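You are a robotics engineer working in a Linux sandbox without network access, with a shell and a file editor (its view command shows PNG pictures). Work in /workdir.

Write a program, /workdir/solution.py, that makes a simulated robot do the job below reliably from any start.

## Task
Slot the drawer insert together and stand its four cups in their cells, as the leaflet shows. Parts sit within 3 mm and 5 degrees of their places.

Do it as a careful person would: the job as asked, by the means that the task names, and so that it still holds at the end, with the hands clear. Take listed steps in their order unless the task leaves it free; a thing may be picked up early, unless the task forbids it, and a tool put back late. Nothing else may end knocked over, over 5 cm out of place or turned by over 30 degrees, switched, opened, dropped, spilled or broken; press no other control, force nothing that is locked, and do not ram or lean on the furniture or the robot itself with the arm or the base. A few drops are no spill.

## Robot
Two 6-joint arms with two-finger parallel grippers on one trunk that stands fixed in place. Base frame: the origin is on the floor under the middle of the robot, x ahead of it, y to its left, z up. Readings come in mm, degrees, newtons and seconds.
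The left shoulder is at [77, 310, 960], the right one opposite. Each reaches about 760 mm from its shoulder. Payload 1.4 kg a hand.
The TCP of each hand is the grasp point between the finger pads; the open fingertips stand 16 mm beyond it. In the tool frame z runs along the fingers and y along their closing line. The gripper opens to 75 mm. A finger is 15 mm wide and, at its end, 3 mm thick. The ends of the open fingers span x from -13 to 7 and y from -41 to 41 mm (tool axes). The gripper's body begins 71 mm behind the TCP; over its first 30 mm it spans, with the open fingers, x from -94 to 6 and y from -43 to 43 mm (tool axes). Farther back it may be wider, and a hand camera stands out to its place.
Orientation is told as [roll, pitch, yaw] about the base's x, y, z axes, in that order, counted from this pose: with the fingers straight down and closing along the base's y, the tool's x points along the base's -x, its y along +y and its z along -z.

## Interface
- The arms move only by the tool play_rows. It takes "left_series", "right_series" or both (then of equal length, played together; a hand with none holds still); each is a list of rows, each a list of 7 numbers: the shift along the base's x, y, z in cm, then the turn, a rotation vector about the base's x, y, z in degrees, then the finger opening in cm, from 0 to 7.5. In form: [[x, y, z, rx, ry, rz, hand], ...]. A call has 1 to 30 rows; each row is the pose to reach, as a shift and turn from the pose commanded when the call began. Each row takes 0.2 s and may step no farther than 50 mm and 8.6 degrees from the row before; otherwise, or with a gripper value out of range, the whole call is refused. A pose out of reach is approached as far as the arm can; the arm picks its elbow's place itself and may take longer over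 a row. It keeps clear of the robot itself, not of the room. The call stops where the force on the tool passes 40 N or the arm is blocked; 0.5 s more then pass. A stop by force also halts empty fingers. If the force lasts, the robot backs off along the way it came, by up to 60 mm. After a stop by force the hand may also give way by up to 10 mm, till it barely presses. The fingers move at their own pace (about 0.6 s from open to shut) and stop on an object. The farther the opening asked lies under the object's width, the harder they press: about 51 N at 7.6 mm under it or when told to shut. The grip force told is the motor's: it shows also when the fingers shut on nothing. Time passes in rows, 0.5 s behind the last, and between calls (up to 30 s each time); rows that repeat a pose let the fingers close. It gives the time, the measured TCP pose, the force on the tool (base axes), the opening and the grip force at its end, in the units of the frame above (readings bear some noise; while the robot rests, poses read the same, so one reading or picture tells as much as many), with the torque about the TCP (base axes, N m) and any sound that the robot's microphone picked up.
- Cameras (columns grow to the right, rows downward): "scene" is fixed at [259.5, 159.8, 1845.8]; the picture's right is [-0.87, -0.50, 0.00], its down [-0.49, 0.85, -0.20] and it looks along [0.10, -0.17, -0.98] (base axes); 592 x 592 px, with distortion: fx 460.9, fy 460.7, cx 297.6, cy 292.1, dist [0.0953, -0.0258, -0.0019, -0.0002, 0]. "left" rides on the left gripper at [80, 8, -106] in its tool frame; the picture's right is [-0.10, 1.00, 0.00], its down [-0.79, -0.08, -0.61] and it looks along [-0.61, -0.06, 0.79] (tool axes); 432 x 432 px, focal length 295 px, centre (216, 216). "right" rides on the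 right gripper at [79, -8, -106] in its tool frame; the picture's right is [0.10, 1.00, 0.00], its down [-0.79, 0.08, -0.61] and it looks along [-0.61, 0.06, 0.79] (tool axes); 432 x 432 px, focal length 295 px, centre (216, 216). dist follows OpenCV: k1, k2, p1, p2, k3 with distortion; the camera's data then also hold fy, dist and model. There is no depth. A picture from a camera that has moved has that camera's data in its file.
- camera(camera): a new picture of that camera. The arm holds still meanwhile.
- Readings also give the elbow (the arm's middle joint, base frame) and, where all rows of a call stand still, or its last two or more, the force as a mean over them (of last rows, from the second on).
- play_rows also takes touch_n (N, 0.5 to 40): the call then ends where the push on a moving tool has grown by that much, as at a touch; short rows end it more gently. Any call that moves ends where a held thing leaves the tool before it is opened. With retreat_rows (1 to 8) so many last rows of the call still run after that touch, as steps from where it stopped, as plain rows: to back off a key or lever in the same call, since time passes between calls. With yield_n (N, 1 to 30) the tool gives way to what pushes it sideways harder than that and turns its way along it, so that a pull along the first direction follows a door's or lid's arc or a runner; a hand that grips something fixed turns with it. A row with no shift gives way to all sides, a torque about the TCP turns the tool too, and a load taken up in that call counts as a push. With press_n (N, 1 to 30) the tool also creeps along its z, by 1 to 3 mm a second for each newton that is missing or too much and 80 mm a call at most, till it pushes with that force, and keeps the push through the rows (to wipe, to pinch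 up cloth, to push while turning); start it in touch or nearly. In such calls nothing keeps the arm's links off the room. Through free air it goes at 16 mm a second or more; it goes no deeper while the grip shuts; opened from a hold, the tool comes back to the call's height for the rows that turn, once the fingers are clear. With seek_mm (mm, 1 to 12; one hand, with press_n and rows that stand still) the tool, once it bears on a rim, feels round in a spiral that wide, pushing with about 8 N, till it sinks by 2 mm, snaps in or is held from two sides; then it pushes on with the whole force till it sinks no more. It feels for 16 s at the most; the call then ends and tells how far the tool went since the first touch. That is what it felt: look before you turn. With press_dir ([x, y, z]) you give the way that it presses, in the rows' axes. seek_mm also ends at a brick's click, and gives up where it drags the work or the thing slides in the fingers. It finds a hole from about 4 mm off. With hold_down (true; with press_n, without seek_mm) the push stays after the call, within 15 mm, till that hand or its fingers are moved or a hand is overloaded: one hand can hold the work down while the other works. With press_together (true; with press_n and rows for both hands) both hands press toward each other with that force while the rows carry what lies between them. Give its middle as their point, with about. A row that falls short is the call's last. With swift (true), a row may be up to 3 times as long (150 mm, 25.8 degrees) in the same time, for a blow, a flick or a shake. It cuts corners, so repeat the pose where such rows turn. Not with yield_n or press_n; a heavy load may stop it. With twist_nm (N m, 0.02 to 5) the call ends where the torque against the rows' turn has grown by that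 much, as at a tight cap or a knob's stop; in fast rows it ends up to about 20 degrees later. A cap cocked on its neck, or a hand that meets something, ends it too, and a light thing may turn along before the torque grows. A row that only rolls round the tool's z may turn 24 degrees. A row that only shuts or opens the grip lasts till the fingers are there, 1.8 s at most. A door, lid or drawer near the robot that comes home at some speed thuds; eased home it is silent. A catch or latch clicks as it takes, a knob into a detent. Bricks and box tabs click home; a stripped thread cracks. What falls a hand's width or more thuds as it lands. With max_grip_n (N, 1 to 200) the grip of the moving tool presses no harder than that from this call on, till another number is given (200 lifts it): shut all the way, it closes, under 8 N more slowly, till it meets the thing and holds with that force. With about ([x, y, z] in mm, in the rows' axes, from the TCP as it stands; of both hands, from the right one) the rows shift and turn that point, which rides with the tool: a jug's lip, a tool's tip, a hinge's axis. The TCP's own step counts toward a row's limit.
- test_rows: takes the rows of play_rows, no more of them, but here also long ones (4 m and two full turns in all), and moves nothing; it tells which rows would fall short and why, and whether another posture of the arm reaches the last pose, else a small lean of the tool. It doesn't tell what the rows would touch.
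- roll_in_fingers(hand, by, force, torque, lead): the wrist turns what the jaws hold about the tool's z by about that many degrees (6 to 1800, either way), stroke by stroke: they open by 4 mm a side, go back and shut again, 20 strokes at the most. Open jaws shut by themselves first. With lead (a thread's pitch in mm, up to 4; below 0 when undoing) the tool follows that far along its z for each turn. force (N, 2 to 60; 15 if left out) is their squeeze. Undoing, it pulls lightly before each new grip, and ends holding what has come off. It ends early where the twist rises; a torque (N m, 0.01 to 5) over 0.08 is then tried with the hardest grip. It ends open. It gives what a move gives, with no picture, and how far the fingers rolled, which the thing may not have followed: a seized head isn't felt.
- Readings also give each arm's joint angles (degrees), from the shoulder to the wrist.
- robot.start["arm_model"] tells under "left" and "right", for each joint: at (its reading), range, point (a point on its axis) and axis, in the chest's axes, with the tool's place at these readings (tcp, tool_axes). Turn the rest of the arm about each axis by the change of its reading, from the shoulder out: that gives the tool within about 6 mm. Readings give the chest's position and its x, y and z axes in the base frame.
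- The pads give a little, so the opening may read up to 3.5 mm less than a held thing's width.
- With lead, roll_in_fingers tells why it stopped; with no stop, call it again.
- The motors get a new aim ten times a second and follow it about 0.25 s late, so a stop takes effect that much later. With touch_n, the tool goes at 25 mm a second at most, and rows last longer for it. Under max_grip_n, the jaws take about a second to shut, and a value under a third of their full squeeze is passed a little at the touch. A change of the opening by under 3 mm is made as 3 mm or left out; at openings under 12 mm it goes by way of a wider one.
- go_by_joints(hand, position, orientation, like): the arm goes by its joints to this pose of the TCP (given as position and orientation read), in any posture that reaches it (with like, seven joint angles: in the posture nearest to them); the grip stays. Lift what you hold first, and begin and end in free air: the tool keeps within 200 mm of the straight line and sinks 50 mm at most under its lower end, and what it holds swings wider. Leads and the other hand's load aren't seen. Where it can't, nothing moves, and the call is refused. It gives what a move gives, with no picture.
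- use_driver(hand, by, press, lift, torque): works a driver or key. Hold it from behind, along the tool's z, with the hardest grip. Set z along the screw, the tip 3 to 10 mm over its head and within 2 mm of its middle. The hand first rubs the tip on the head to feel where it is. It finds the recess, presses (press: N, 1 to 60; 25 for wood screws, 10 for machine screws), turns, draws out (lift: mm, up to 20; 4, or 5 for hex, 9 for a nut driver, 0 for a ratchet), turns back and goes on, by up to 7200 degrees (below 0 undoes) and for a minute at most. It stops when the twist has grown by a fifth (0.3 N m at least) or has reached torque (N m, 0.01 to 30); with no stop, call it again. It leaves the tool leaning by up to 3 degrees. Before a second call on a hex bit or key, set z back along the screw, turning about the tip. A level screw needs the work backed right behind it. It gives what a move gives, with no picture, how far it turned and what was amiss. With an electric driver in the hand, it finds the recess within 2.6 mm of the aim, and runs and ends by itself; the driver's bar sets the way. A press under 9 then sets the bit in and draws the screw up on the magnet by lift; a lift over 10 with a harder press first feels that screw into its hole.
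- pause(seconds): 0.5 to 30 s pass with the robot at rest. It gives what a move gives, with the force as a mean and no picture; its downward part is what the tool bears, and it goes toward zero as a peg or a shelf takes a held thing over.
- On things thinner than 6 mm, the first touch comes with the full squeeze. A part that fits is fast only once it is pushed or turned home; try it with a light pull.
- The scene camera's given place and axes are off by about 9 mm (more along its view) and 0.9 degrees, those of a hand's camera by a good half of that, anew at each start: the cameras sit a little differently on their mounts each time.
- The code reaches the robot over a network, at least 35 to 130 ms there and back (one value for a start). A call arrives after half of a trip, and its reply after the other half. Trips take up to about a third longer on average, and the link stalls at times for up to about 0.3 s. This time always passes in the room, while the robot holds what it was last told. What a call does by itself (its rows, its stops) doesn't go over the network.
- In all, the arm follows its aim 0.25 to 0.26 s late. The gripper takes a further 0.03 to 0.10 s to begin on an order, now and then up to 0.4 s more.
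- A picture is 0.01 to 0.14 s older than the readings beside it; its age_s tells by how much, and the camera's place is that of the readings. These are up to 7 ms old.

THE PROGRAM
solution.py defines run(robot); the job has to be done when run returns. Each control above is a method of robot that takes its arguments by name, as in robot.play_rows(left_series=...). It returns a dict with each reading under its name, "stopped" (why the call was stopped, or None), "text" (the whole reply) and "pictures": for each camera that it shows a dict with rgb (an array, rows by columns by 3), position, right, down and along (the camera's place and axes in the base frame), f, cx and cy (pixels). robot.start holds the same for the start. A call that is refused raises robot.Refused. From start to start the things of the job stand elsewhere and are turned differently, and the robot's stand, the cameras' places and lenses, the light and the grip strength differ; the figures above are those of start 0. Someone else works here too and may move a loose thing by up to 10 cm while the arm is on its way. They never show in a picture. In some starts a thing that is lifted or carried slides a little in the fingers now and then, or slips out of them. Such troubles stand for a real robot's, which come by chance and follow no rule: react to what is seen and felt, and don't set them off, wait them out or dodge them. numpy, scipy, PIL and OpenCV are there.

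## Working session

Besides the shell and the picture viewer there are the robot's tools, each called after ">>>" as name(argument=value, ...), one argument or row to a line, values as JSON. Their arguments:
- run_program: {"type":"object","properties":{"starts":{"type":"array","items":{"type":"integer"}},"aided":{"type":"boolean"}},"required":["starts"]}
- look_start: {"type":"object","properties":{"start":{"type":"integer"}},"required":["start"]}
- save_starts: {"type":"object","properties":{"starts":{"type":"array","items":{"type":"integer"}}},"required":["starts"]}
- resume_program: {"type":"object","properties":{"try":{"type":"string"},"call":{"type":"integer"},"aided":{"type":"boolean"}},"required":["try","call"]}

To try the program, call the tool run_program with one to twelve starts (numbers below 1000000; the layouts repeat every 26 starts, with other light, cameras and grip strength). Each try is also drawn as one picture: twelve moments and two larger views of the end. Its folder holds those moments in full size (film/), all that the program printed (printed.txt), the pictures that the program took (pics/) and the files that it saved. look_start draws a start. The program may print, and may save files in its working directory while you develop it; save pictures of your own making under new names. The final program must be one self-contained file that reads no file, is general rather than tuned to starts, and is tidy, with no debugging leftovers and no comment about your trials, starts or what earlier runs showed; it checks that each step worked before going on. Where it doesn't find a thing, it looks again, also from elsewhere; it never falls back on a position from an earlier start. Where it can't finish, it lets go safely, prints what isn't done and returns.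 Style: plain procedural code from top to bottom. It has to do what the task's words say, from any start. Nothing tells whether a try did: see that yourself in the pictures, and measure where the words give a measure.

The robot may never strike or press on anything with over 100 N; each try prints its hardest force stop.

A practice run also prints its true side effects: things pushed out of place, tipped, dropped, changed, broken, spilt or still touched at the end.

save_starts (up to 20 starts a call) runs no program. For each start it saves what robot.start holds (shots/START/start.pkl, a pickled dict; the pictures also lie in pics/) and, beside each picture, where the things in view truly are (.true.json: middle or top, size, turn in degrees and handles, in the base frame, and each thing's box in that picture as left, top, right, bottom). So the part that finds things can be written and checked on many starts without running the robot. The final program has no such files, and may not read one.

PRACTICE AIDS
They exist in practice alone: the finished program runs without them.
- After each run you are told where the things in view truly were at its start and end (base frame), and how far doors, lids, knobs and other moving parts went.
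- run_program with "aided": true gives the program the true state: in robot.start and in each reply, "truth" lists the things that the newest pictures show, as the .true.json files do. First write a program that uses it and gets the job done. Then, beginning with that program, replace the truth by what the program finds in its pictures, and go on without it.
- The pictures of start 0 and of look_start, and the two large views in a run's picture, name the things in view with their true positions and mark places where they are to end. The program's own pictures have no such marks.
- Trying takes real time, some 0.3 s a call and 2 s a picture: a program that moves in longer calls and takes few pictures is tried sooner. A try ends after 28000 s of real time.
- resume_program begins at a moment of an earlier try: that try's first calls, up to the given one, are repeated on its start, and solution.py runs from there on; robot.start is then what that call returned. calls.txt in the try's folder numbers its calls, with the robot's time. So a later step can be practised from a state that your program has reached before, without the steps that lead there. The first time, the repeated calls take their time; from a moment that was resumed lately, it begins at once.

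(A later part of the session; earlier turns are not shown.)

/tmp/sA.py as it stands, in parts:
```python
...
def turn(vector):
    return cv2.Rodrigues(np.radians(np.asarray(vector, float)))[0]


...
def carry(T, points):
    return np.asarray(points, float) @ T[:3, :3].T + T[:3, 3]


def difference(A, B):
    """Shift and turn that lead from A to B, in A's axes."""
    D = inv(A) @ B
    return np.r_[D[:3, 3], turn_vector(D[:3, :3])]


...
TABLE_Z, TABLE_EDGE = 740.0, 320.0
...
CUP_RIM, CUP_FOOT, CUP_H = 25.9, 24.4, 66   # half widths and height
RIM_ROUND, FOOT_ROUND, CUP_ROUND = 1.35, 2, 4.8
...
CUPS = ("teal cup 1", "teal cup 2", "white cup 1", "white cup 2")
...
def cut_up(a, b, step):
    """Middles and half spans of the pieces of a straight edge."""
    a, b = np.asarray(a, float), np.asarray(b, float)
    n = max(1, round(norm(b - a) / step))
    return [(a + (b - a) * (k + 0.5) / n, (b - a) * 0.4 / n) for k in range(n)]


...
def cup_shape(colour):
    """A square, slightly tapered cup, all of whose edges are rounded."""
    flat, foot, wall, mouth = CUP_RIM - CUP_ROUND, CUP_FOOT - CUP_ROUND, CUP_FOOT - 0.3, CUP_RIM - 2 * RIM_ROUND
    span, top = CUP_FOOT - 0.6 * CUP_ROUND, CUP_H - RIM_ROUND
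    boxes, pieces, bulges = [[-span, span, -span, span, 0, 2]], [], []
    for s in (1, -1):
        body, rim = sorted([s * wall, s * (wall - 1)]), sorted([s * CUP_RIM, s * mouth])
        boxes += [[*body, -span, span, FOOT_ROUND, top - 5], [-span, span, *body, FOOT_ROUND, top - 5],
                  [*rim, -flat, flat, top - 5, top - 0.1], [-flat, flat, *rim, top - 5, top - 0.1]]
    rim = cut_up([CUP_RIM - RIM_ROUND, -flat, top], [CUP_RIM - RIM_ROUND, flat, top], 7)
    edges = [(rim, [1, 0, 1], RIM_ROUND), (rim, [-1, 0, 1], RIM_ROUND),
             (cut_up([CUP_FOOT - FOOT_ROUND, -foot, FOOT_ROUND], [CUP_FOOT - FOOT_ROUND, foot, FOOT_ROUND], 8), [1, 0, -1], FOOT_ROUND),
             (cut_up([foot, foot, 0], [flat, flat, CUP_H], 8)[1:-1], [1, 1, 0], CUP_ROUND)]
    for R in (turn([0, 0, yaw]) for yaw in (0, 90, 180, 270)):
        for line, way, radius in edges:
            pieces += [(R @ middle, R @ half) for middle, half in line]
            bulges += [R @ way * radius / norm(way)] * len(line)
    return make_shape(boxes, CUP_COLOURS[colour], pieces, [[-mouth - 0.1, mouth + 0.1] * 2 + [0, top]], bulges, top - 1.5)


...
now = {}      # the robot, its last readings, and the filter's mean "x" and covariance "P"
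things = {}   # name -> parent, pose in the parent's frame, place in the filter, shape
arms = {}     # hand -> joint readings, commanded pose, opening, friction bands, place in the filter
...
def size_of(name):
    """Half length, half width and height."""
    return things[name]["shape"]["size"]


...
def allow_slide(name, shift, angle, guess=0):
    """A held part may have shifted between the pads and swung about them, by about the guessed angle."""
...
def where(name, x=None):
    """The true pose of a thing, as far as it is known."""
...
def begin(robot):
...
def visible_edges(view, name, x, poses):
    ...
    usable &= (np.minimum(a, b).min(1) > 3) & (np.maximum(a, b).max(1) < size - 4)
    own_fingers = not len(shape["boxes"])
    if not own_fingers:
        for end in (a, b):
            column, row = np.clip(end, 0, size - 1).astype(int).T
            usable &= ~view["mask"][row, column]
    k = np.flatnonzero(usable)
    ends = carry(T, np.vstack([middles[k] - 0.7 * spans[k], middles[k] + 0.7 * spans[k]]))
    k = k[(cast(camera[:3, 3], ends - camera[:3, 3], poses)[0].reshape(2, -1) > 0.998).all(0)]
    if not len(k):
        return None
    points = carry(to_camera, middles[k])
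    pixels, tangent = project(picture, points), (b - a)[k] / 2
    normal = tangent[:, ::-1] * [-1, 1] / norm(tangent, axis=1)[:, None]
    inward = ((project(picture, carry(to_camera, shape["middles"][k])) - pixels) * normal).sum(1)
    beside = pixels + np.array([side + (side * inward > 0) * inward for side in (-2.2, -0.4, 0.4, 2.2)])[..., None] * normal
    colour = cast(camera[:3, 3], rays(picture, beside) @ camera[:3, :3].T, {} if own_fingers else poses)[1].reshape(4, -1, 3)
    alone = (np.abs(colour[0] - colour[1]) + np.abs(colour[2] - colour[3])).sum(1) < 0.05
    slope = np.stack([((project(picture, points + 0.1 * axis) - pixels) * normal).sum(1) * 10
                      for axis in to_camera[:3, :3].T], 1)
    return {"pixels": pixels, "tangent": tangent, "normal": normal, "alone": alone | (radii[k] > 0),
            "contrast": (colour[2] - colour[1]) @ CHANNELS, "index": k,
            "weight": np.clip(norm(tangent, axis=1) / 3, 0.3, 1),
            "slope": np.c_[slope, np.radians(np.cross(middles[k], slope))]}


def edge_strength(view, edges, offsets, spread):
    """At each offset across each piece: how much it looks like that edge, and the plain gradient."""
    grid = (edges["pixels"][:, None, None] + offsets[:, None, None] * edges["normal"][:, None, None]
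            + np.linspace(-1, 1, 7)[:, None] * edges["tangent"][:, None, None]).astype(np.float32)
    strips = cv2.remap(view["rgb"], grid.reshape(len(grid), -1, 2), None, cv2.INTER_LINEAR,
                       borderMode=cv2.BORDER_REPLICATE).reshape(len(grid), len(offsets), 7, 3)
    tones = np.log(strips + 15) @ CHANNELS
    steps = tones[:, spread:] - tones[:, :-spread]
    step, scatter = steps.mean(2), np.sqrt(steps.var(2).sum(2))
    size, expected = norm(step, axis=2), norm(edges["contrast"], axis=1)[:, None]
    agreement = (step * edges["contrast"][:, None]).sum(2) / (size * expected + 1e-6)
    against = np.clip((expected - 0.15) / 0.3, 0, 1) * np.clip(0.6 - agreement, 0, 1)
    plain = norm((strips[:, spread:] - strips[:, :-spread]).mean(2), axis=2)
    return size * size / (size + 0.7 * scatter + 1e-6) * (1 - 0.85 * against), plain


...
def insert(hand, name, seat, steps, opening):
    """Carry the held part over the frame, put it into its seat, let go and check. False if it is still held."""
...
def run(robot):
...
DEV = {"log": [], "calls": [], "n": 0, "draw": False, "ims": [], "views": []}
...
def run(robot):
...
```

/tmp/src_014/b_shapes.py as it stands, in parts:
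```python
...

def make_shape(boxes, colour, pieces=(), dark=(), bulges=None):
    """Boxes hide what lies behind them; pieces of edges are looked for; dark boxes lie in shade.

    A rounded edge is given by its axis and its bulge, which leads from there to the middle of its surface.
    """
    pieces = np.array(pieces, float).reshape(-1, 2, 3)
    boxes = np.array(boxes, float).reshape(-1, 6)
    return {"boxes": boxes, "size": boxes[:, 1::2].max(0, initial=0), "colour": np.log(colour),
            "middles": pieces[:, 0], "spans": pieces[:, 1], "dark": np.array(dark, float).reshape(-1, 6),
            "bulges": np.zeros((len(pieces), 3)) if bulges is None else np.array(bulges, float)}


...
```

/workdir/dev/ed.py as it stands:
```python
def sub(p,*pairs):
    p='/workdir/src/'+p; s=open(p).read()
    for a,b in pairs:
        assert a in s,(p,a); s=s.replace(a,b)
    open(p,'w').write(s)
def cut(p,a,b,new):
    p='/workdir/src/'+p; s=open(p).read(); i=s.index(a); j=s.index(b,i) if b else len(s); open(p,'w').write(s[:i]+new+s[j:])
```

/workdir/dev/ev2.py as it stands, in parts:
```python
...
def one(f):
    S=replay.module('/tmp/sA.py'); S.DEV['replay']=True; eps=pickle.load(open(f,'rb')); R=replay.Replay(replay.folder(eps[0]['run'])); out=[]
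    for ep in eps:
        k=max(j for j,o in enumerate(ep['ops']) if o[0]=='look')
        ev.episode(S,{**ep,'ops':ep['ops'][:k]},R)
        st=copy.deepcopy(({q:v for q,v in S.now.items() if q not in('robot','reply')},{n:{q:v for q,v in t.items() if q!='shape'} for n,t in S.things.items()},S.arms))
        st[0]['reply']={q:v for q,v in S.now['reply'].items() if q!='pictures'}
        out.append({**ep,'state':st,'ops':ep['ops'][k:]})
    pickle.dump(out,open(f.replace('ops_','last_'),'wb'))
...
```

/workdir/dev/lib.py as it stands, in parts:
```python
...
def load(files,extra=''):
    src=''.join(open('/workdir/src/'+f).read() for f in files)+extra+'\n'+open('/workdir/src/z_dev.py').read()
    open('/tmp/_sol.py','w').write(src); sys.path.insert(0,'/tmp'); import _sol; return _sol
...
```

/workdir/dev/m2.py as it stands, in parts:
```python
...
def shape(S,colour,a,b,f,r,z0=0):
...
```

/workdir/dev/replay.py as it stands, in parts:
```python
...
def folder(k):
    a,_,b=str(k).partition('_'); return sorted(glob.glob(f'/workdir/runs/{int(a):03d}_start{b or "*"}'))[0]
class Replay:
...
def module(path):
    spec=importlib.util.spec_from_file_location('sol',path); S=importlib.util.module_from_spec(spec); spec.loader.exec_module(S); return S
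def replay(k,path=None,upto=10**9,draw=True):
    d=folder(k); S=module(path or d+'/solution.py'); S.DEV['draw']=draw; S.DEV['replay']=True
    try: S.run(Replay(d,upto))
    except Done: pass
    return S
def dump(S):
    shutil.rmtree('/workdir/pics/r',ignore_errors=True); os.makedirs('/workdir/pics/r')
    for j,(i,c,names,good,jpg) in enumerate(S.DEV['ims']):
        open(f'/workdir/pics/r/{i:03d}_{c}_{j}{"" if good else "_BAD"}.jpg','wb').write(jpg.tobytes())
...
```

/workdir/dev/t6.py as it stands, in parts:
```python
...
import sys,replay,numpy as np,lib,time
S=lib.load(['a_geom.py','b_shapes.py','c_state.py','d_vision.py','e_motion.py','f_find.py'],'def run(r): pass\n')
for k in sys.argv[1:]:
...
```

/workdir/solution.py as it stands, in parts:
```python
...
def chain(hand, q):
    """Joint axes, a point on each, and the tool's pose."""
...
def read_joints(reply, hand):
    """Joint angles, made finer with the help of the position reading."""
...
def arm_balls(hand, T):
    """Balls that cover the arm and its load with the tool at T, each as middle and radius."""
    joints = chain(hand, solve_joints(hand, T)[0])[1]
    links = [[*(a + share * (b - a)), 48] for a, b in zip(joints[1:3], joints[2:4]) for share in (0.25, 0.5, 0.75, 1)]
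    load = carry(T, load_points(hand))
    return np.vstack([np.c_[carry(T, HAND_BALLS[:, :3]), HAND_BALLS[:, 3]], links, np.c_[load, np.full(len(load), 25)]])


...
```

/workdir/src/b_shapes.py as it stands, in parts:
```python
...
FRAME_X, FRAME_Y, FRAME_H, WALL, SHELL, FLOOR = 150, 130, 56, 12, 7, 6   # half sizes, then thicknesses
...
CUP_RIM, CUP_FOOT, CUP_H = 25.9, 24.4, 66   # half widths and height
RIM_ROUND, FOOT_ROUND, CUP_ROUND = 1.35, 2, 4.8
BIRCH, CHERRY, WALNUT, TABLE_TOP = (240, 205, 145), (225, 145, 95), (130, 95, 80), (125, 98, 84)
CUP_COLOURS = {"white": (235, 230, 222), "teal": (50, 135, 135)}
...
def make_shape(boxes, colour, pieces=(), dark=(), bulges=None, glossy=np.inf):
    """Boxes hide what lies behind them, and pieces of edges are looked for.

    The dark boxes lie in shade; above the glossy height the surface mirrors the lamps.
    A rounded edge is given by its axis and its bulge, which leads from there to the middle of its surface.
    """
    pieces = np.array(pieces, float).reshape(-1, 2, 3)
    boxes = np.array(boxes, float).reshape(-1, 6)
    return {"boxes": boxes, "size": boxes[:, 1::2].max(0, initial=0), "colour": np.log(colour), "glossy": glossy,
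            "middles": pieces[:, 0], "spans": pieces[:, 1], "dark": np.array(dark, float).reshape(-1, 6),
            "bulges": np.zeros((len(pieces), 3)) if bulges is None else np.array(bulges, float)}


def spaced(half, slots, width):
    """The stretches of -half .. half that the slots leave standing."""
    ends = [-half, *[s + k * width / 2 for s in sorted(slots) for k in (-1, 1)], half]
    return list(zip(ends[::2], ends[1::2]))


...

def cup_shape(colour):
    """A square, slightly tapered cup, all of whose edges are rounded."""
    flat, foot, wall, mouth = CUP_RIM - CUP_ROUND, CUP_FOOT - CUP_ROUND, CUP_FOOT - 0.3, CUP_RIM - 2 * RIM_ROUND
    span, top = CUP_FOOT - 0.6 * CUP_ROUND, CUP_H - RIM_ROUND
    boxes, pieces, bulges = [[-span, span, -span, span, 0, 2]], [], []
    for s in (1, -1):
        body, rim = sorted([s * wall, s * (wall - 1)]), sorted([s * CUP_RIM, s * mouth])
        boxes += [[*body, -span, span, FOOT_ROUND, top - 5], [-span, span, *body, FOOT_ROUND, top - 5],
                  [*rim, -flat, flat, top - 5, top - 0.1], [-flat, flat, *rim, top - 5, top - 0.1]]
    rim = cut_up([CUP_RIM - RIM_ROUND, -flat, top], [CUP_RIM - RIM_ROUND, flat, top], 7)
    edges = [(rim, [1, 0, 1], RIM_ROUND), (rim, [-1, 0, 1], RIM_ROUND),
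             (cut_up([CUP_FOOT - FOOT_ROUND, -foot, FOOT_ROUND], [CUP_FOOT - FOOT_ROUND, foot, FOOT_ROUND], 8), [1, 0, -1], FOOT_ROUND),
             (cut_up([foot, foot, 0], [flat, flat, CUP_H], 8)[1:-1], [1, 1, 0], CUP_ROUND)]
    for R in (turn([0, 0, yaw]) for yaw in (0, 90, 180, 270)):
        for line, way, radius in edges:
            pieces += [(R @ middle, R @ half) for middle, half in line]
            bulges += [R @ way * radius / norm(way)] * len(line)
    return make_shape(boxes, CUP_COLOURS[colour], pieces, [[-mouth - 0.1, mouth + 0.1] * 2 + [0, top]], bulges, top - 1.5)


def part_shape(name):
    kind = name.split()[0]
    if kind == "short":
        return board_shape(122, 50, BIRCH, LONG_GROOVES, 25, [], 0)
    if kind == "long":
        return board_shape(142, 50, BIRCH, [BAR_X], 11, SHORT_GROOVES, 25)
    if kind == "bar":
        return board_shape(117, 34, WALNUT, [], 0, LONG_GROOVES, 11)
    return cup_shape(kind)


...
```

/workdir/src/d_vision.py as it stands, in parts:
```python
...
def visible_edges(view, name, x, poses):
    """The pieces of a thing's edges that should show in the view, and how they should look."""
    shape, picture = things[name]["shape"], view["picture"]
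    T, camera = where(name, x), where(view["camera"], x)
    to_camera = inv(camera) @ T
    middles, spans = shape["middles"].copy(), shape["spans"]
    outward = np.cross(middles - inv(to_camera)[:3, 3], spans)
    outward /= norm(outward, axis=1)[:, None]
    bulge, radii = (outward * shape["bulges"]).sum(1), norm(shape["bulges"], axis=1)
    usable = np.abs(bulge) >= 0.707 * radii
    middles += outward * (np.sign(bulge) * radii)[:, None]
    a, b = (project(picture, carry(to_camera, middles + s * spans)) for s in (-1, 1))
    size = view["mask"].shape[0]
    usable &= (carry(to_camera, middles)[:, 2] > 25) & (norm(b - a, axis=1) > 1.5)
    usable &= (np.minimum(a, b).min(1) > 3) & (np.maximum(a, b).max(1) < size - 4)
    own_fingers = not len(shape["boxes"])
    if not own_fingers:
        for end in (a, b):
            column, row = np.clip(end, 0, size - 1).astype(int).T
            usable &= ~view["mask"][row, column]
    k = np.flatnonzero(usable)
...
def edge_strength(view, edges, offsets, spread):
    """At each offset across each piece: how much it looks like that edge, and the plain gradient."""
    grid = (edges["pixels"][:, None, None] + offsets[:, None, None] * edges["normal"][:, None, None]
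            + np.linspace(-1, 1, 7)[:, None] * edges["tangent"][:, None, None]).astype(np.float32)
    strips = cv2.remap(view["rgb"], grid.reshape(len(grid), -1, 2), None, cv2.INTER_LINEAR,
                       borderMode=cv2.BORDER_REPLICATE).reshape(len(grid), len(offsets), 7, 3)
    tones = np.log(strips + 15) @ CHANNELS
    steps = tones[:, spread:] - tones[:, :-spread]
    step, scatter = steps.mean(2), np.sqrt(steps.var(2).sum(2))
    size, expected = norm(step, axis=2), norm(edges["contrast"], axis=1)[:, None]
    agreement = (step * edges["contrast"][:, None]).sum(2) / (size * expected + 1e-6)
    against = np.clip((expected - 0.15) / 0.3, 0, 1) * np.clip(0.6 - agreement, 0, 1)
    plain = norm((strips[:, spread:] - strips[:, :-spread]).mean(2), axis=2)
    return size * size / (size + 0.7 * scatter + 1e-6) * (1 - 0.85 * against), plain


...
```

View /workdir/pics/m.png

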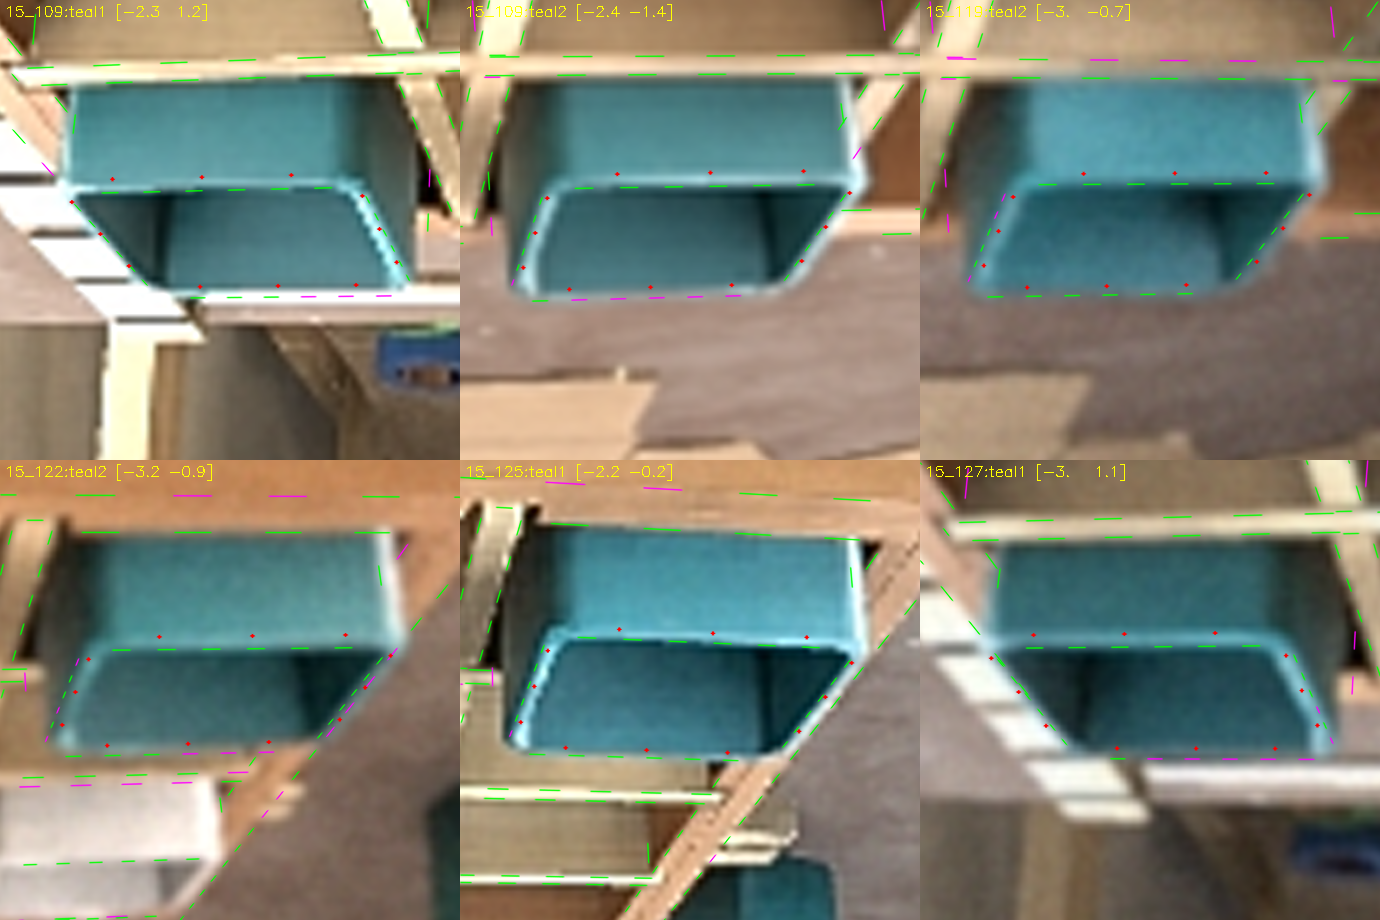

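```bash
cd /workdir && cat > /tmp/mk.py <<'E'
import sys
s=open('/tmp/sA.py').read()
def sub(a,b):
    global s
    assert a in s,a; s=s.replace(a,b)
v=sys.argv[1]
if v=='B':   # tube with both borders
    r,z=float(sys.argv[2]),float(sys.argv[3])
    sub('''    edges = [(rim, [1, 0, 1], RIM_ROUND), (rim, [-1, 0, 1], RIM_ROUND),''',f'''    rim = cut_up([CUP_RIM - RIM_ROUND, -flat, {z}], [CUP_RIM - RIM_ROUND, flat, {z}], 7)
    edges = [*[(rim, [a, 0, b], {r}) for a in (1,-1) for b in (1,-1)],''')
    sub('bulges, top - 1.5)','bulges, top - 0.3)')
    sub('''[0].reshape(2, -1) > 0.998).all(0)]''','''[0].reshape(2, -1) > 0.998 - 1.5 * (radii[k] == %s) / carry(to_camera, middles[k])[:, 2]).all(0)]'''%r)
    sub('radii[k] == %s'%r,'abs(radii[k] - %s) < .01'%r)
if v=='C':   # ridge
    z,w=float(sys.argv[2]),int(sys.argv[3])
    sub('''    for R in (turn([0, 0, yaw]) for yaw in (0, 90, 180, 270)):''',f'''    if colour in {sys.argv[4]!r}:
        edges[:2] = [(cut_up([CUP_RIM - RIM_ROUND, -flat, {z}], [CUP_RIM - RIM_ROUND, flat, {z}], 7), [0, 0, 1], 0)]
    for R in (turn([0, 0, yaw]) for yaw in (0, 90, 180, 270)):''')
    sub('''"alone": alone | (radii[k] > 0),''','''"alone": alone | (name in CUPS), "line": (radii[k] == 0) & (name in CUPS),''')
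    sub('''    return size * size / (size + 0.7 * scatter + 1e-6) * (1 - 0.85 * against), plain''',f'''    strength = size * size / (size + 0.7 * scatter + 1e-6) * (1 - 0.85 * against)
    line, half = edges["line"], spread // 2
    reach = {w} * half
    light = np.pad(tones[line, :, :, 0].mean(2), ((0, 0), (reach, reach)), "edge")
    rise, fall = (light[:, reach:-reach] - side for side in (light[:, :-2 * reach], light[:, 2 * reach:]))
    strength[line], plain[line] = np.maximum(np.minimum(rise, fall), 0)[:, half:-half], (rise + fall)[:, half:-half]
    return strength, plain''')
open(sys.argv[-1],'w').write(s)
E
for a in "B 1.0 65" "B 1.2 65.3" "C 65.6 2 teal" "C 65.6 2 tealwhite"; do echo "== $a"; python3 /tmp/mk.py $a /tmp/sB.py && SET=last python3 dev/ev.py /tmp/sB.py; done
```

```text
== B 1.0 65
teal risen 20 mean [ 0.28 -1.18  0.24  0.13  0.  ] sd [0.72 0.57 0.19] max [1.66 2.36]
white risen 20 mean [ 0.28 -0.93  0.15  0.06  0.  ] sd [0.38 0.6  0.05] max [1.06 2.03]
== B 1.2 65.3
teal risen 20 mean [ 0.04 -0.42  0.13  0.08  0.  ] sd [1.03 0.71 0.11] max [2.75 2.45]
white risen 20 mean [ 0.24 -0.17  0.04  0.07  0.  ] sd [0.36 0.55 0.05] max [1.01 1.28]
== C 65.6 2 teal
teal risen 20 mean [ 0.02 -0.2   0.24  0.22  0.  ] sd [0.87 0.82 0.76] max [2.38 2.22]
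white risen 20 mean [ 0.48 -1.03  0.15  0.06  0.  ] sd [0.44 0.63 0.05] max [1.26 2.25]
== C 65.6 2 tealwhite
teal risen 20 mean [ 0.02 -0.24  0.24  0.22  0.  ] sd [0.86 0.82 0.75] max [2.38 2.22]
white risen 20 mean [ 0.09 -0.02  0.01  0.02  0.  ] sd [0.35 0.63 0.05] max [0.8  1.43]
```

```bash
cd /workdir && for a in "B 1.0 65.4" "B 0.8 65.5" "B 0.7 65.6"; do echo "== $a"; python3 /tmp/mk.py $a /tmp/sB.py && SET=last python3 dev/ev.py /tmp/sB.py; done; python3 /tmp/mk.py B 0.8 65.5 /tmp/sB.py; python3 dev/ev.py /tmp/sB.py;  python3 /tmp/mk.py C 65.6 2 tealwhite /tmp/sC.py; python3 dev/ev.py /tmp/sC.py teal
```

```text
== B 1.0 65.4
teal risen 20 mean [-0.23 -0.51  0.11  0.06  0.  ] sd [1.23 0.53 0.1 ] max [3.16 1.71]
white risen 20 mean [ 0.14 -0.31  0.07  0.06  0.  ] sd [0.37 0.58 0.05] max [1.01 1.49]
== B 0.8 65.5
teal risen 20 mean [-0.19 -0.74  0.1   0.06  0.  ] sd [0.93 0.44 0.08] max [2.99 1.71]
white risen 20 mean [ 0.36 -0.99  0.14  0.05  0.  ] sd [0.54 1.08 0.08] max [1.23 3.54]
== B 0.7 65.6
teal risen 20 mean [-0.25 -0.81  0.09  0.06  0.  ] sd [0.99 0.62 0.08] max [2.95 2.84]
white risen 20 mean [ 0.47 -1.05  0.15  0.05  0.  ] sd [0.58 0.72 0.06] max [1.25 2.39]
teal held 20 mean [-0.59 -0.03  0.83  1.42  1.6 ] sd [1.05 0.49 0.83] max [3.19 1.27]
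teal risen 20 mean [-0.33 -0.74  0.1   0.06  0.  ] sd [1.15 0.43 0.08] max [3.25 1.63]
white held 20 mean [ 0.12 -0.14  0.91  0.94  0.15] sd [0.75 0.34 0.62] max [2.55 0.76]
white risen 20 mean [ 0.34 -0.87  0.13  0.05  0.  ] sd [0.51 0.92 0.05] max [1.2  2.98]
teal held 20 mean [-0.33  0.05  0.46  1.23  1.6 ] sd [1.06 0.47 0.48] max [2.04 1.44]
teal risen 20 mean [ 0.1  -0.38  0.07  0.05  0.  ] sd [0.7  0.6  0.05] max [1.57 1.68]
```

```bash
cd /workdir && cat > /tmp/fz.py <<'E'
import sys
s=open(sys.argv[1]).read()
a='''    allow_slide(name, 1, 25 / size_of(name)[0] + 0.6)
'''
assert a in s
s=s.replace(a,'''    if name not in CUPS or where(name)[2, 3] > TABLE_Z + %s:
        allow_slide(name, 1, 25 / size_of(name)[0] + 0.6)
'''%sys.argv[2])
open(sys.argv[3],'w').write(s)
E
python3 /tmp/fz.py /tmp/sC.py 50 /tmp/sD.py; python3 dev/ev.py /tmp/sD.py; cp /tmp/ev.pkl /tmp/ev_D.pkl;  python3 /tmp/fz.py /tmp/sA.py 50 /tmp/sE.py; python3 dev/ev.py /tmp/sE.py
```

```text
teal held 20 mean [-0.17  0.06  0.41  1.21  1.6 ] sd [0.77 0.46 0.47] max [2.22 1.4 ]
teal risen 20 mean [ 0.11 -0.39  0.07  0.05  0.  ] sd [0.69 0.61 0.05] max [1.57 1.72]
white held 20 mean [-0.02 -0.08  0.36  0.49  0.15] sd [0.41 0.36 0.34] max [0.93 0.73]
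white risen 20 mean [ 0.11 -0.05  0.01  0.03  0.  ] sd [0.35 0.62 0.05] max [0.81 1.42]
teal held 20 mean [-0.09  0.04  0.5   1.37  1.6 ] sd [1.29 0.47 0.68] max [4.5  1.34]
teal risen 20 mean [-1.17 -1.02  0.09  0.07  0.  ] sd [1.18 0.48 0.11] max [3.24 2.03]
white held 20 mean [ 0.04 -0.08  0.49  0.29  0.15] sd [0.41 0.35 0.35] max [0.85 0.7 ]
white risen 20 mean [ 0.47 -0.98  0.15  0.06  0.  ] sd [0.44 0.64 0.05] max [1.23 2.16]
```

```bash
cd /workdir && python3 - <<'E'
import pickle,numpy as np
np.set_printoptions(precision=1,suppress=True)
for r in pickle.load(open('/tmp/ev_D.pkl','rb')):
    if 'teal' in r[1]: print(r[0],r[1],r[2],r[3]['held'],r[3]['risen'][:2])
E
sed 's/        allow_slide(name, 1, 25 \/ size_of(name)\[0\] + 0.6)/&\n    else:\n        allow_slide(name, 0.3, 0.6)/' /tmp/sD.py > /tmp/sF.py; python3 dev/ev.py /tmp/sF.py teal
```

```text
15_107 teal cup 1 right [ 0.6 -0.4 -0.3  0.9  1. ] [ 1.6 -0.8]
15_107 teal cup 2 right [-0.3 -0.2  0.5  1.8  2. ] [-0.5 -1.1]
15_108 teal cup 1 left [-1.6 -0.1  0.9  1.1  1. ] [-0.4  0.4]
15_108 teal cup 2 right [-0.1 -0.   0.7  0.9  1. ] [0.3 0.5]
15_109 teal cup 1 left [-0.7  0.2 -0.   1.4  2. ] [-0.2  0.5]
15_109 teal cup 2 right [-0.7  0.1  1.   1.2  2. ] [-0.  -0.8]
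15_110 teal cup 1 left [-0.5  0.   0.5  1.4  2. ] [1.3 1.7]
15_110 teal cup 2 right [-0.3  0.1  0.5  1.2  2. ] [ 0.  -0.5]
15_117 teal cup 1 left [-1.2  0.   0.5  1.4  2. ] [-0.7  0.8]
15_117 teal cup 2 right [ 0.3 -1.4  0.5  1.1  1. ] [-0.2 -0.8]
15_119 teal cup 1 right [ 0.1  0.2 -0.   1.   1. ] [ 1.3 -1. ]
15_119 teal cup 2 right [ 0.5  0.  -0.1  1.2  1. ] [-0.3 -0.3]
15_120 teal cup 2 right [-0.5  0.2  0.8  2.6  3. ] [-0.6 -0.8]
15_120 teal cup 1 right [-0.   0.2  0.8  0.9  1. ] [ 0.2 -0.2]
15_122 teal cup 2 right [0.4 1.  0.6 1.  1. ] [-0.6  0.2]
15_122 teal cup 1 right [ 2.2 -0.1 -0.9  1.1  4. ] [0.8 0.1]
15_125 teal cup 1 right [-0.2  0.5  0.4  0.8  1. ] [-0.2  0.7]
15_125 teal cup 2 right [-0.   0.5  0.7  1.3  1. ] [ 1.1 -0.1]
15_127 teal cup 1 left [-0.7 -0.3  0.3  0.9  1. ] [-0.7  0.1]
15_127 teal cup 2 right [-0.6  0.5  0.9  1.   2. ] [0.1 0.6]
teal held 20 mean [-0.24  0.06  0.44  1.23  1.6 ] sd [0.77 0.46 0.48] max [1.97 1.44]
teal risen 20 mean [ 0.11 -0.39  0.07  0.05  0.  ] sd [0.69 0.61 0.05] max [1.58 1.72]
```

```bash
cd /workdir && cp /tmp/sA.py /tmp/sA_keep.py && python3 - <<'E'
import sys; sys.path.insert(0,'dev')
from ed import *
import shutil
shutil.copy('/tmp/src_014/b_shapes.py','src/b_shapes.py'); shutil.copy('/tmp/src_014/d_vision.py','src/d_vision.py')
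sub('b_shapes.py',
('''RIM_ROUND, FOOT_ROUND, CUP_ROUND = 1.35, 2, 4.8''','''CUP_WALL, FOOT_ROUND, CUP_ROUND = 2.7, 2, 4.8'''),
('''def make_shape(boxes, colour, pieces=(), dark=(), bulges=None):''','''def make_shape(boxes, colour, pieces=(), dark=(), bulges=None, lines=0):'''),
('''which leads from there to the middle of its surface.
''','''which leads from there to the middle of its surface.
    The first few pieces may be bright lines instead of edges.
'''),
('''if bulges is None else np.array(bulges, float)}''','''if bulges is None else np.array(bulges, float),
            "lines": np.arange(len(pieces)) < lines}'''))
cut('b_shapes.py','def cup_shape','def part_shape','''def cup_shape(colour):
    """A square, slightly tapered cup with rounded edges. Its rim shows as a bright line."""
    flat, foot, wall, mouth = CUP_RIM - CUP_ROUND, CUP_FOOT - CUP_ROUND, CUP_FOOT - 0.3, CUP_RIM - CUP_WALL
    span, top = CUP_FOOT - 0.6 * CUP_ROUND, CUP_H - CUP_WALL / 2
    boxes = [[-span, span, -span, span, 0, 2]]
    for s in (1, -1):
        body, rim = sorted([s * wall, s * (wall - 1)]), sorted([s * CUP_RIM, s * mouth])
        boxes += [[*body, -span, span, FOOT_ROUND, top - 5], [-span, span, *body, FOOT_ROUND, top - 5],
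                  [*rim, -flat, flat, top - 5, top - 0.1], [-flat, flat, *rim, top - 5, top - 0.1]]
    rim = cut_up(*([CUP_RIM - CUP_WALL / 2, y, CUP_H - 0.4] for y in (-flat, flat)), 7)
    base = cut_up(*([CUP_FOOT - FOOT_ROUND, y, FOOT_ROUND] for y in (-foot, foot)), 8)
    corner = cut_up([foot, foot, 0], [flat, flat, CUP_H], 8)[1:-1]
    pieces, bulges = [], []
    for line, way, radius in ((rim, [0, 0, 1], 0), (base, [1, 0, -1], FOOT_ROUND), (corner, [1, 1, 0], CUP_ROUND)):
        for R in (turn([0, 0, yaw]) for yaw in (0, 90, 180, 270)):
            pieces += [(R @ middle, R @ half) for middle, half in line]
            bulges += [R @ way * radius / norm(way)] * len(line)
    inner = [[-mouth - 0.1, mouth + 0.1] * 2 + [0, top]]
    return make_shape(boxes, CUP_COLOURS[colour], pieces, inner, bulges, lines=4 * len(rim))


''')
sub('d_vision.py',
('''"alone": alone | (radii[k] > 0),''','''"alone": alone | (name in CUPS), "line": shape["lines"][k],'''),
('''    return size * size / (size + 0.7 * scatter + 1e-6) * (1 - 0.85 * against), plain''','''    strength = size * size / (size + 0.7 * scatter + 1e-6) * (1 - 0.85 * against)
    line, crop = edges["line"], slice(spread // 2, -spread // 2)
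    light = np.pad(tones[line, :, :, 0].mean(2), ((0, 0), (spread, spread)), "edge")
    rise, fall = ((light[:, spread:-spread] - side)[:, crop] for side in (light[:, :-2 * spread], light[:, 2 * spread:]))
    strength[line], plain[line] = np.maximum(np.minimum(rise, fall), 0), rise + fall
    return strength, plain'''),
('''how much it looks like that edge, and the plain gradient."""''','''how much it looks like that edge or line, and a plainer measure of it."""'''))
sub('g_hand.py',
('''    allow_slide(name, 1, 25 / size_of(name)[0] + 0.6)
''','''    sunk = name in CUPS and where(name)[2, 3] < TABLE_Z + FRAME_H - 6   # then too little of it shows
    allow_slide(name, *((0.3, 0.6) if sunk else (1, 25 / size_of(name)[0] + 0.6)))
'''))
E
grep -n "RIM_ROUND" src/*.py; python3 dev/build.py; cp solution.py /tmp/sG.py; SET=last python3 dev/ev.py /tmp/sG.py
cat > dev/shadow.py <<'E'
"""shadow.py new_solution run...: refit each view of cups on the table with the new code, against the truth"""
import os; os.environ['OMP_NUM_THREADS']=os.environ['OPENBLAS_NUM_THREADS']='1'
import sys,copy,pickle; sys.path.insert(0,'/workdir/dev')
import replay,numpy as np
from multiprocessing import Pool
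def one(k):
    d=replay.folder(k); S=replay.module(d+'/solution.py'); N=replay.module(sys.argv[1]); S.DEV['replay']=True; R=replay.Replay(d); N.begin(R); out=[]; m=S.match
    def match(view,names):
        if all(n in S.CUPS and S.things[n]['parent'] is None for n in names):
            N.now.update({q:copy.deepcopy(v) for q,v in S.now.items() if q not in('robot','reply')}); N.arms.update(copy.deepcopy(S.arms))
            for n,t in S.things.items(): N.things[n].update({q:v for q,v in t.items() if q!='shape'})
            b=N.match(view,names); a=m(view,names)
            if a and b:
                for n in names:
                    out.append((k,R.i,n,a['share'],b['share'],a['count'],b['count'],n in a['seen'],n in b['seen'],
                      *S.difference(np.linalg.inv(S.where(view['camera'],S.now['x']+a['basis']@a['u']))@S.where(n,S.now['x']+a['basis']@a['u']),np.linalg.inv(S.where(view['camera'],S.now['x']+b['basis']@b['u']))@S.where(n,S.now['x']+b['basis']@b['u']))))
            return a
        return m(view,names)
    S.match=match
    try: S.run(R)
    except replay.Done: pass
    return out
res=sum(Pool(2).map(one,sys.argv[2:],1),[]); pickle.dump(res,open('/tmp/shadow.pkl','wb'))
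for col in('teal','white'):
    A=np.array([r[3:] for r in res if col in r[2]],float); print(col,len(A),np.round(A.mean(0),2),'sd',np.round(A[:,6:].std(0),2),'share pct',np.round(np.percentile(A[:,:2],[5,20,50],axis=0).T,2))
for r in res:
    if r[7]!=r[8] or (r[3]>=.55)!=(r[4]>=.55): print(r[:3],np.round(r[3:9],2))
E
timeout 560 python3 dev/shadow.py /tmp/sG.py 15_107 15_109 15_117 15_122 15_125 15_127
```

```text
1712 lines
teal risen 20 mean [ 0.11 -0.36  0.07  0.05  0.  ] sd [0.69 0.6  0.05] max [1.59 1.62]
white risen 20 mean [ 0.09 -0.02  0.01  0.02  0.  ] sd [0.35 0.62 0.05] max [0.8  1.42]
All dividers, the bar and the cups are in their places.
All dividers, the bar and the cups are in their places.
All dividers, the bar and the cups are in their places.
teal 54 [ 8.000e-01  6.800e-01  3.758e+01  3.305e+01  9.800e-01  9.400e-01
  1.300e-01  4.100e-01 -1.000e-01 -1.000e-02 -2.000e-02  3.100e-01] sd [1.   0.96 1.28 0.18 0.23 1.2 ] share pct [[0.62 0.73 0.81]
 [0.5  0.61 0.7 ]]
white 64 [ 8.200e-01  5.600e-01  3.845e+01  2.885e+01  9.500e-01  7.000e-01
  5.000e-02  1.800e-01 -3.800e-01  2.000e-02 -2.000e-02 -0.000e+00] sd [0.84 1.09 1.03 0.11 0.14 0.38] share pct [[0.45 0.77 0.87]
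 [0.25 0.42 0.6 ]]
('15_107', 476, 'white cup 2') [ 0.87  0.46 39.24 17.99  1.    0.  ]
('15_107', 478, 'white cup 2') [ 0.94  0.45 31.1  14.8   1.    0.  ]
('15_107', 480, 'white cup 2') [ 0.93  0.53 38.08 21.9   1.    1.  ]
('15_107', 527, 'teal cup 2') [ 0.84  0.36 15.88  7.58  1.    0.  ]
('15_107', 529, 'teal cup 2') [ 0.83  0.54 27.35 17.95  1.    1.  ]
('15_109', 373, 'white cup 1') [ 0.95  0.26 22.9   6.34  1.    0.  ]
('15_109', 491, 'white cup 2') [ 0.96  0.25 23.15  5.66  1.    0.  ]
('15_117', 301, 'teal cup 1') [ 0.87  0.39 27.98 13.01  1.    0.  ]
('15_117', 353, 'white cup 1') [ 0.95  0.26 21.84  5.62  1.    0.  ]
('15_117', 355, 'white cup 1') [ 0.95  0.43 33.27 15.03  1.    0.  ]
('15_117', 462, 'white cup 2') [ 0.92  0.53 42.49 24.49  1.    1.  ]
('15_117', 466, 'white cup 2') [ 0.79  0.33 22.21  9.33  1.    0.  ]
('15_117', 486, 'white cup 2') [ 0.97  0.2  15.55  3.16  1.    0.  ]
('15_117', 488, 'white cup 2') [ 0.96  0.4  31.55 13.25  1.    0.  ]
('15_122', 376, 'white cup 1') [ 0.95  0.45 29.31 13.97  1.    0.  ]
('15_122', 436, 'white cup 2') [ 0.95  0.42 27.64 12.11  1.    0.  ]
('15_122', 438, 'white cup 2') [ 0.88  0.5  36.11 20.5   1.    1.  ]
('15_122', 552, 'teal cup 1') [ 0.91  0.55 13.7   8.25  1.    1.  ]
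('15_125', 563, 'white cup 1') [ 0.72  0.49 29.42 20.24  1.    1.  ]
('15_125', 565, 'white cup 1') [ 0.85  0.4  29.63 13.91  1.    0.  ]
('15_125', 703, 'white cup 2') [ 0.79  0.27 11.92  4.09  1.    0.  ]
('15_125', 705, 'white cup 2') [ 0.62  0.42 19.36 13.02  1.    0.  ]
('15_127', 351, 'teal cup 2') [ 0.67  0.53 27.58 21.8   1.    1.  ]
('15_127', 397, 'white cup 1') [ 0.89  0.29 24.04  7.73  1.    0.  ]
('15_127', 399, 'white cup 1') [ 0.9   0.45 33.15 16.59  1.    0.  ]
('15_127', 457, 'white cup 2') [ 0.96  0.53 31.81 17.57  1.    1.  ]
```

```bash
cd /workdir && python3 - <<'E'
s=open('/tmp/sG.py').read()
def sub(s,a,b):
    assert a in s,a; return s.replace(a,b)
h=sub(s,'''    pieces, bulges = [], []
    for line, way, radius in ((rim, [0, 0, 1], 0), (base''','''    pieces, bulges = [], []
    lip = cut_up(*([CUP_RIM - CUP_WALL / 2, y, top] for y in (-flat, flat)), 7)
    for line, way, radius in ((rim, [0, 0, 1], 0), (lip, [1, 0, 1], 1.35), (lip, [-1, 0, 1], 1.35), (base''')
h2=sub(h,'''    usable = np.abs(bulge) >= 0.707 * radii
''','''    usable = np.abs(bulge) >= 0.707 * radii
    if name in CUPS:
        usable &= ~(shape["lines"] if norm(carry(to_camera, [0, 0, CUP_H])) < 200 else np.abs(radii - 1.35) < 0.01)
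''')
open('/tmp/sH2.py','w').write(h2)
h4=sub(h,'''    usable = np.abs(bulge) >= 0.707 * radii
''','''    usable = np.abs(bulge) >= 0.707 * radii
    if name in CUPS:
        usable &= ~(shape["lines"] if "white" in name else np.abs(radii - 1.35) < 0.01)
''')
h4=sub(h4,'''((0, 0), (spread, spread)), "edge")
    rise, fall = ((light[:, spread:-spread] - side)[:, crop] for side in (light[:, :-2 * spread], light[:, 2 * spread:]))
''','''((0, 0), (2*spread, 2*spread)), "edge")
    n = light.shape[1] - 4 * spread
    rise, fall = ((light[:, 2*spread:-2*spread] - np.minimum(light[:, a*spread:][:, :n], light[:, b*spread:][:, :n]))[:, crop] for a, b in ((0, 1), (3, 4)))
''')
open('/tmp/sH4.py','w').write(h4)
E
python3 dev/ev.py /tmp/sH2.py; python3 dev/ev.py /tmp/sH4.py teal
```

```text
teal held 20 mean [-0.28 -0.01 -0.18  0.39  1.6 ] sd [0.61 0.49 0.32] max [1.63 1.41]
teal risen 20 mean [ 0.11 -0.37  0.07  0.05  0.  ] sd [0.69 0.59 0.06] max [1.5  1.65]
white held 20 mean [-0.03 -0.13  0.46  0.28  0.15] sd [0.45 0.37 0.38] max [1.01 0.72]
white risen 20 mean [ 0.11 -0.03  0.01  0.03  0.  ] sd [0.34 0.61 0.04] max [0.81 1.39]
teal held 20 mean [-0.09  0.07  0.54  1.6   1.6 ] sd [0.71 0.45 0.36] max [1.6  1.29]
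teal risen 20 mean [-0.03 -0.04  0.07  0.05  0.  ] sd [1.18 0.98 0.07] max [4.03 2.07]
```

```bash
cd /workdir && timeout 570 python3 dev/shadow.py /tmp/sH2.py 15_107 15_109 15_117 15_122 15_125 15_127 2>&1 | grep -v "^All"
```

```text
teal 54 [ 8.000e-01  7.600e-01  3.758e+01  3.497e+01  9.800e-01  9.800e-01
 -1.000e-02  2.400e-01 -1.100e-01 -1.000e-02 -1.000e-02  2.300e-01] sd [0.66 0.89 1.15 0.17 0.14 1.2 ] share pct [[0.62 0.73 0.81]
 [0.59 0.68 0.76]]
white 65 [ 8.200e-01  7.100e-01  3.790e+01  3.241e+01  9.400e-01  8.500e-01
 -5.000e-02  1.100e-01 -2.700e-01  1.000e-02 -3.000e-02 -2.000e-02] sd [0.66 0.97 0.96 0.11 0.11 0.37] share pct [[0.46 0.77 0.88]
 [0.31 0.58 0.73]]
('15_107', 476, 'white cup 2') [ 0.87  0.46 39.24 17.99  1.    0.  ]
('15_107', 478, 'white cup 2') [ 0.94  0.45 31.1  14.8   1.    0.  ]
('15_117', 462, 'white cup 2') [ 0.92  0.53 42.49 24.49  1.    1.  ]
('15_122', 376, 'white cup 1') [ 0.95  0.45 29.31 13.97  1.    0.  ]
('15_122', 436, 'white cup 2') [ 0.95  0.42 27.64 12.11  1.    0.  ]
('15_125', 563, 'white cup 1') [ 0.72  0.49 29.42 20.24  1.    1.  ]
('15_125', 565, 'white cup 1') [ 0.85  0.4  29.63 13.91  1.    0.  ]
('15_127', 397, 'white cup 1') [ 0.89  0.29 24.04  7.73  1.    0.  ]
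```

```bash
cd /workdir && python3 - <<'E'
import sys; sys.path.insert(0,'dev')
from ed import *
cut('b_shapes.py','def make_shape','def spaced','''def make_shape(boxes, colour, pieces=(), dark=(), bulges=None, ranges=None):
    """Boxes hide what lies behind them; pieces of edges are looked for; dark boxes lie in shade.

    A rounded edge is given by its axis and its bulge, which leads from there to the middle of its surface.
    A piece with range -1 shows only from close by; one with range 1 only from afar, and as a bright line.
    """
    pieces = np.array(pieces, float).reshape(-1, 2, 3)
    boxes = np.array(boxes, float).reshape(-1, 6)
    return {"boxes": boxes, "size": boxes[:, 1::2].max(0, initial=0), "colour": np.log(colour),
            "middles": pieces[:, 0], "spans": pieces[:, 1], "dark": np.array(dark, float).reshape(-1, 6),
            "bulges": np.zeros((len(pieces), 3)) if bulges is None else np.array(bulges, float),
            "ranges": np.zeros(len(pieces)) if ranges is None else np.array(ranges)}


''')
cut('b_shapes.py','def cup_shape','def part_shape','''def cup_shape(colour):
    """A square, slightly tapered cup, all of whose edges are rounded. A teal one's rim glints."""
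    flat, foot, wall, mouth = CUP_RIM - CUP_ROUND, CUP_FOOT - CUP_ROUND, CUP_FOOT - 0.3, CUP_RIM - 2 * RIM_ROUND
    span, top = CUP_FOOT - 0.6 * CUP_ROUND, CUP_H - RIM_ROUND
    boxes = [[-span, span, -span, span, 0, 2]]
    for s in (1, -1):
        body, lip = sorted([s * wall, s * (wall - 1)]), sorted([s * CUP_RIM, s * mouth])
        boxes += [[*body, -span, span, FOOT_ROUND, top - 5], [-span, span, *body, FOOT_ROUND, top - 5],
                  [*lip, -flat, flat, top - 5, top - 0.1], [-flat, flat, *lip, top - 5, top - 0.1]]
    rim, glint = (cut_up(*([CUP_RIM - RIM_ROUND, y, z] for y in (-flat, flat)), 7) for z in (top, CUP_H - 0.4))
    base = cut_up(*([CUP_FOOT - FOOT_ROUND, y, FOOT_ROUND] for y in (-foot, foot)), 8)
    corner = cut_up([foot, foot, 0], [flat, flat, CUP_H], 8)[1:-1]
    glints = int(colour == "teal")
    edges = [(rim, [1, 0, 1], RIM_ROUND, -glints), (rim, [-1, 0, 1], RIM_ROUND, -glints),
             (glint * glints, [0, 0, 1], 0, 1), (base, [1, 0, -1], FOOT_ROUND, 0), (corner, [1, 1, 0], CUP_ROUND, 0)]
    pieces, bulges, ranges = [], [], []
    for R in (turn([0, 0, yaw]) for yaw in (0, 90, 180, 270)):
        for line, way, radius, shows in edges:
            pieces += [(R @ middle, R @ half) for middle, half in line]
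            bulges += [R @ way * radius / norm(way)] * len(line)
            ranges += [shows] * len(line)
    return make_shape(boxes, CUP_COLOURS[colour], pieces, [[-mouth - 0.1, mouth + 0.1] * 2 + [0, top]], bulges, ranges)


''')
sub('b_shapes.py',('CUP_WALL, FOOT_ROUND, CUP_ROUND = 2.7, 2, 4.8','RIM_ROUND, FOOT_ROUND, CUP_ROUND = 1.35, 2, 4.8'))
sub('d_vision.py',('''"line": shape["lines"][k],''','''"line": shape["ranges"][k] > 0,'''),
('''    usable = np.abs(bulge) >= 0.707 * radii
''','''    usable = np.abs(bulge) >= 0.707 * radii
    usable &= shape["ranges"] * (norm(carry(to_camera, [0, 0, shape["size"][2]])) - 200) >= 0
'''))
E
python3 dev/build.py; cp solution.py /tmp/sG.py; SET=last python3 dev/ev.py /tmp/sG.py
cat > dev/meet.py <<'E'
import sys,glob,pickle; sys.path.insert(0,'/workdir/dev')
import replay,numpy as np
S=replay.module('/workdir/solution.py'); out=[]
for d in sorted(glob.glob('/workdir/runs/01[0-9]_start*')):
    try: s,calls=pickle.load(open(d+'/calls.pkl','rb'))
    except OSError: continue
    for i,(n,kw,r) in enumerate(calls,1):
        if n=='play_rows':
            out.append((d[-12:],i,'meet the other' in r['text'],[h for h in S.HANDS if h+'_series' in kw][0],S.read_joints(r,'left'),S.read_joints(r,'right'),r['left_finger_gap'],r['right_finger_gap']))
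pickle.dump(out,open('/tmp/meet.pkl','wb')); print(len(out),sum(o[2] for o in out))
E
python3 dev/meet.py; python3 - <<'E'
import sys,pickle; sys.path.insert(0,'/workdir/dev')
import replay,numpy as np,collections
S=replay.module('/workdir/solution.py'); S.arms.update({h:{'holds':None} for h in S.HANDS})
D=pickle.load(open('/tmp/meet.pkl','rb')); res=[]
for o in D:
    a,b=(S.arm_balls(h,S.chain(h,q)[2]) for h,q in zip(S.HANDS,o[4:6]))
    g=np.linalg.norm(a[:,None,:3]-b[:,:3],axis=2)-a[:,3:]-b[:,3]; i,j=np.unravel_index(g.argmin(),g.shape); res.append((o[0],o[1],o[2],round(g.min()),int(i),int(j)))
c=collections.defaultdict(list)
for r in res:
    if r[2]: c[(r[0],r[4],r[5])].append(r[3])
for k,v in c.items(): print('MEET',k,len(v),min(v),max(v))
c=collections.defaultdict(list)
for r in res:
    if not r[2] and r[3]<75: c[(r[4],r[5])].append(r[3])
for k,v in sorted(c.items()): print('free',k,len(v),min(v))
E
```

```text
1716 lines
teal risen 20 mean [ 0.08 -0.32  0.06  0.05  0.  ] sd [0.71 0.6  0.06] max [1.55 1.58]
white risen 20 mean [ 0.48 -1.04  0.15  0.06  0.  ] sd [0.44 0.63 0.05] max [1.25 2.25]
10179 210
MEET ('s/010_start0', 2, 2) 7 33 51
MEET ('/014_start74', 2, 10) 1 41 41
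MEET ('015_start107', 2, 2) 15 52 56
MEET ('015_start121', 2, 2) 126 35 55
MEET ('015_start121', 2, 1) 11 50 50
MEET ('015_start121', 3, 2) 15 51 51
MEET ('015_start125', 2, 2) 34 48 56
MEET ('015_start125', 3, 2) 1 59 59
free (0, 2) 9 61
free (1, 2) 326 30
free (1, 5) 1 46
free (2, 0) 41 64
free (2, 1) 435 24
free (2, 2) 972 -2
free (2, 3) 16 52
free (2, 8) 1 53
free (2, 10) 2 42
free (2, 12) 58 45
free (2, 13) 19 47
free (3, 1) 21 71
free (3, 2) 316 52
free (5, 2) 13 12
free (11, 2) 95 58
free (12, 2) 31 39
free (13, 2) 19 39
```

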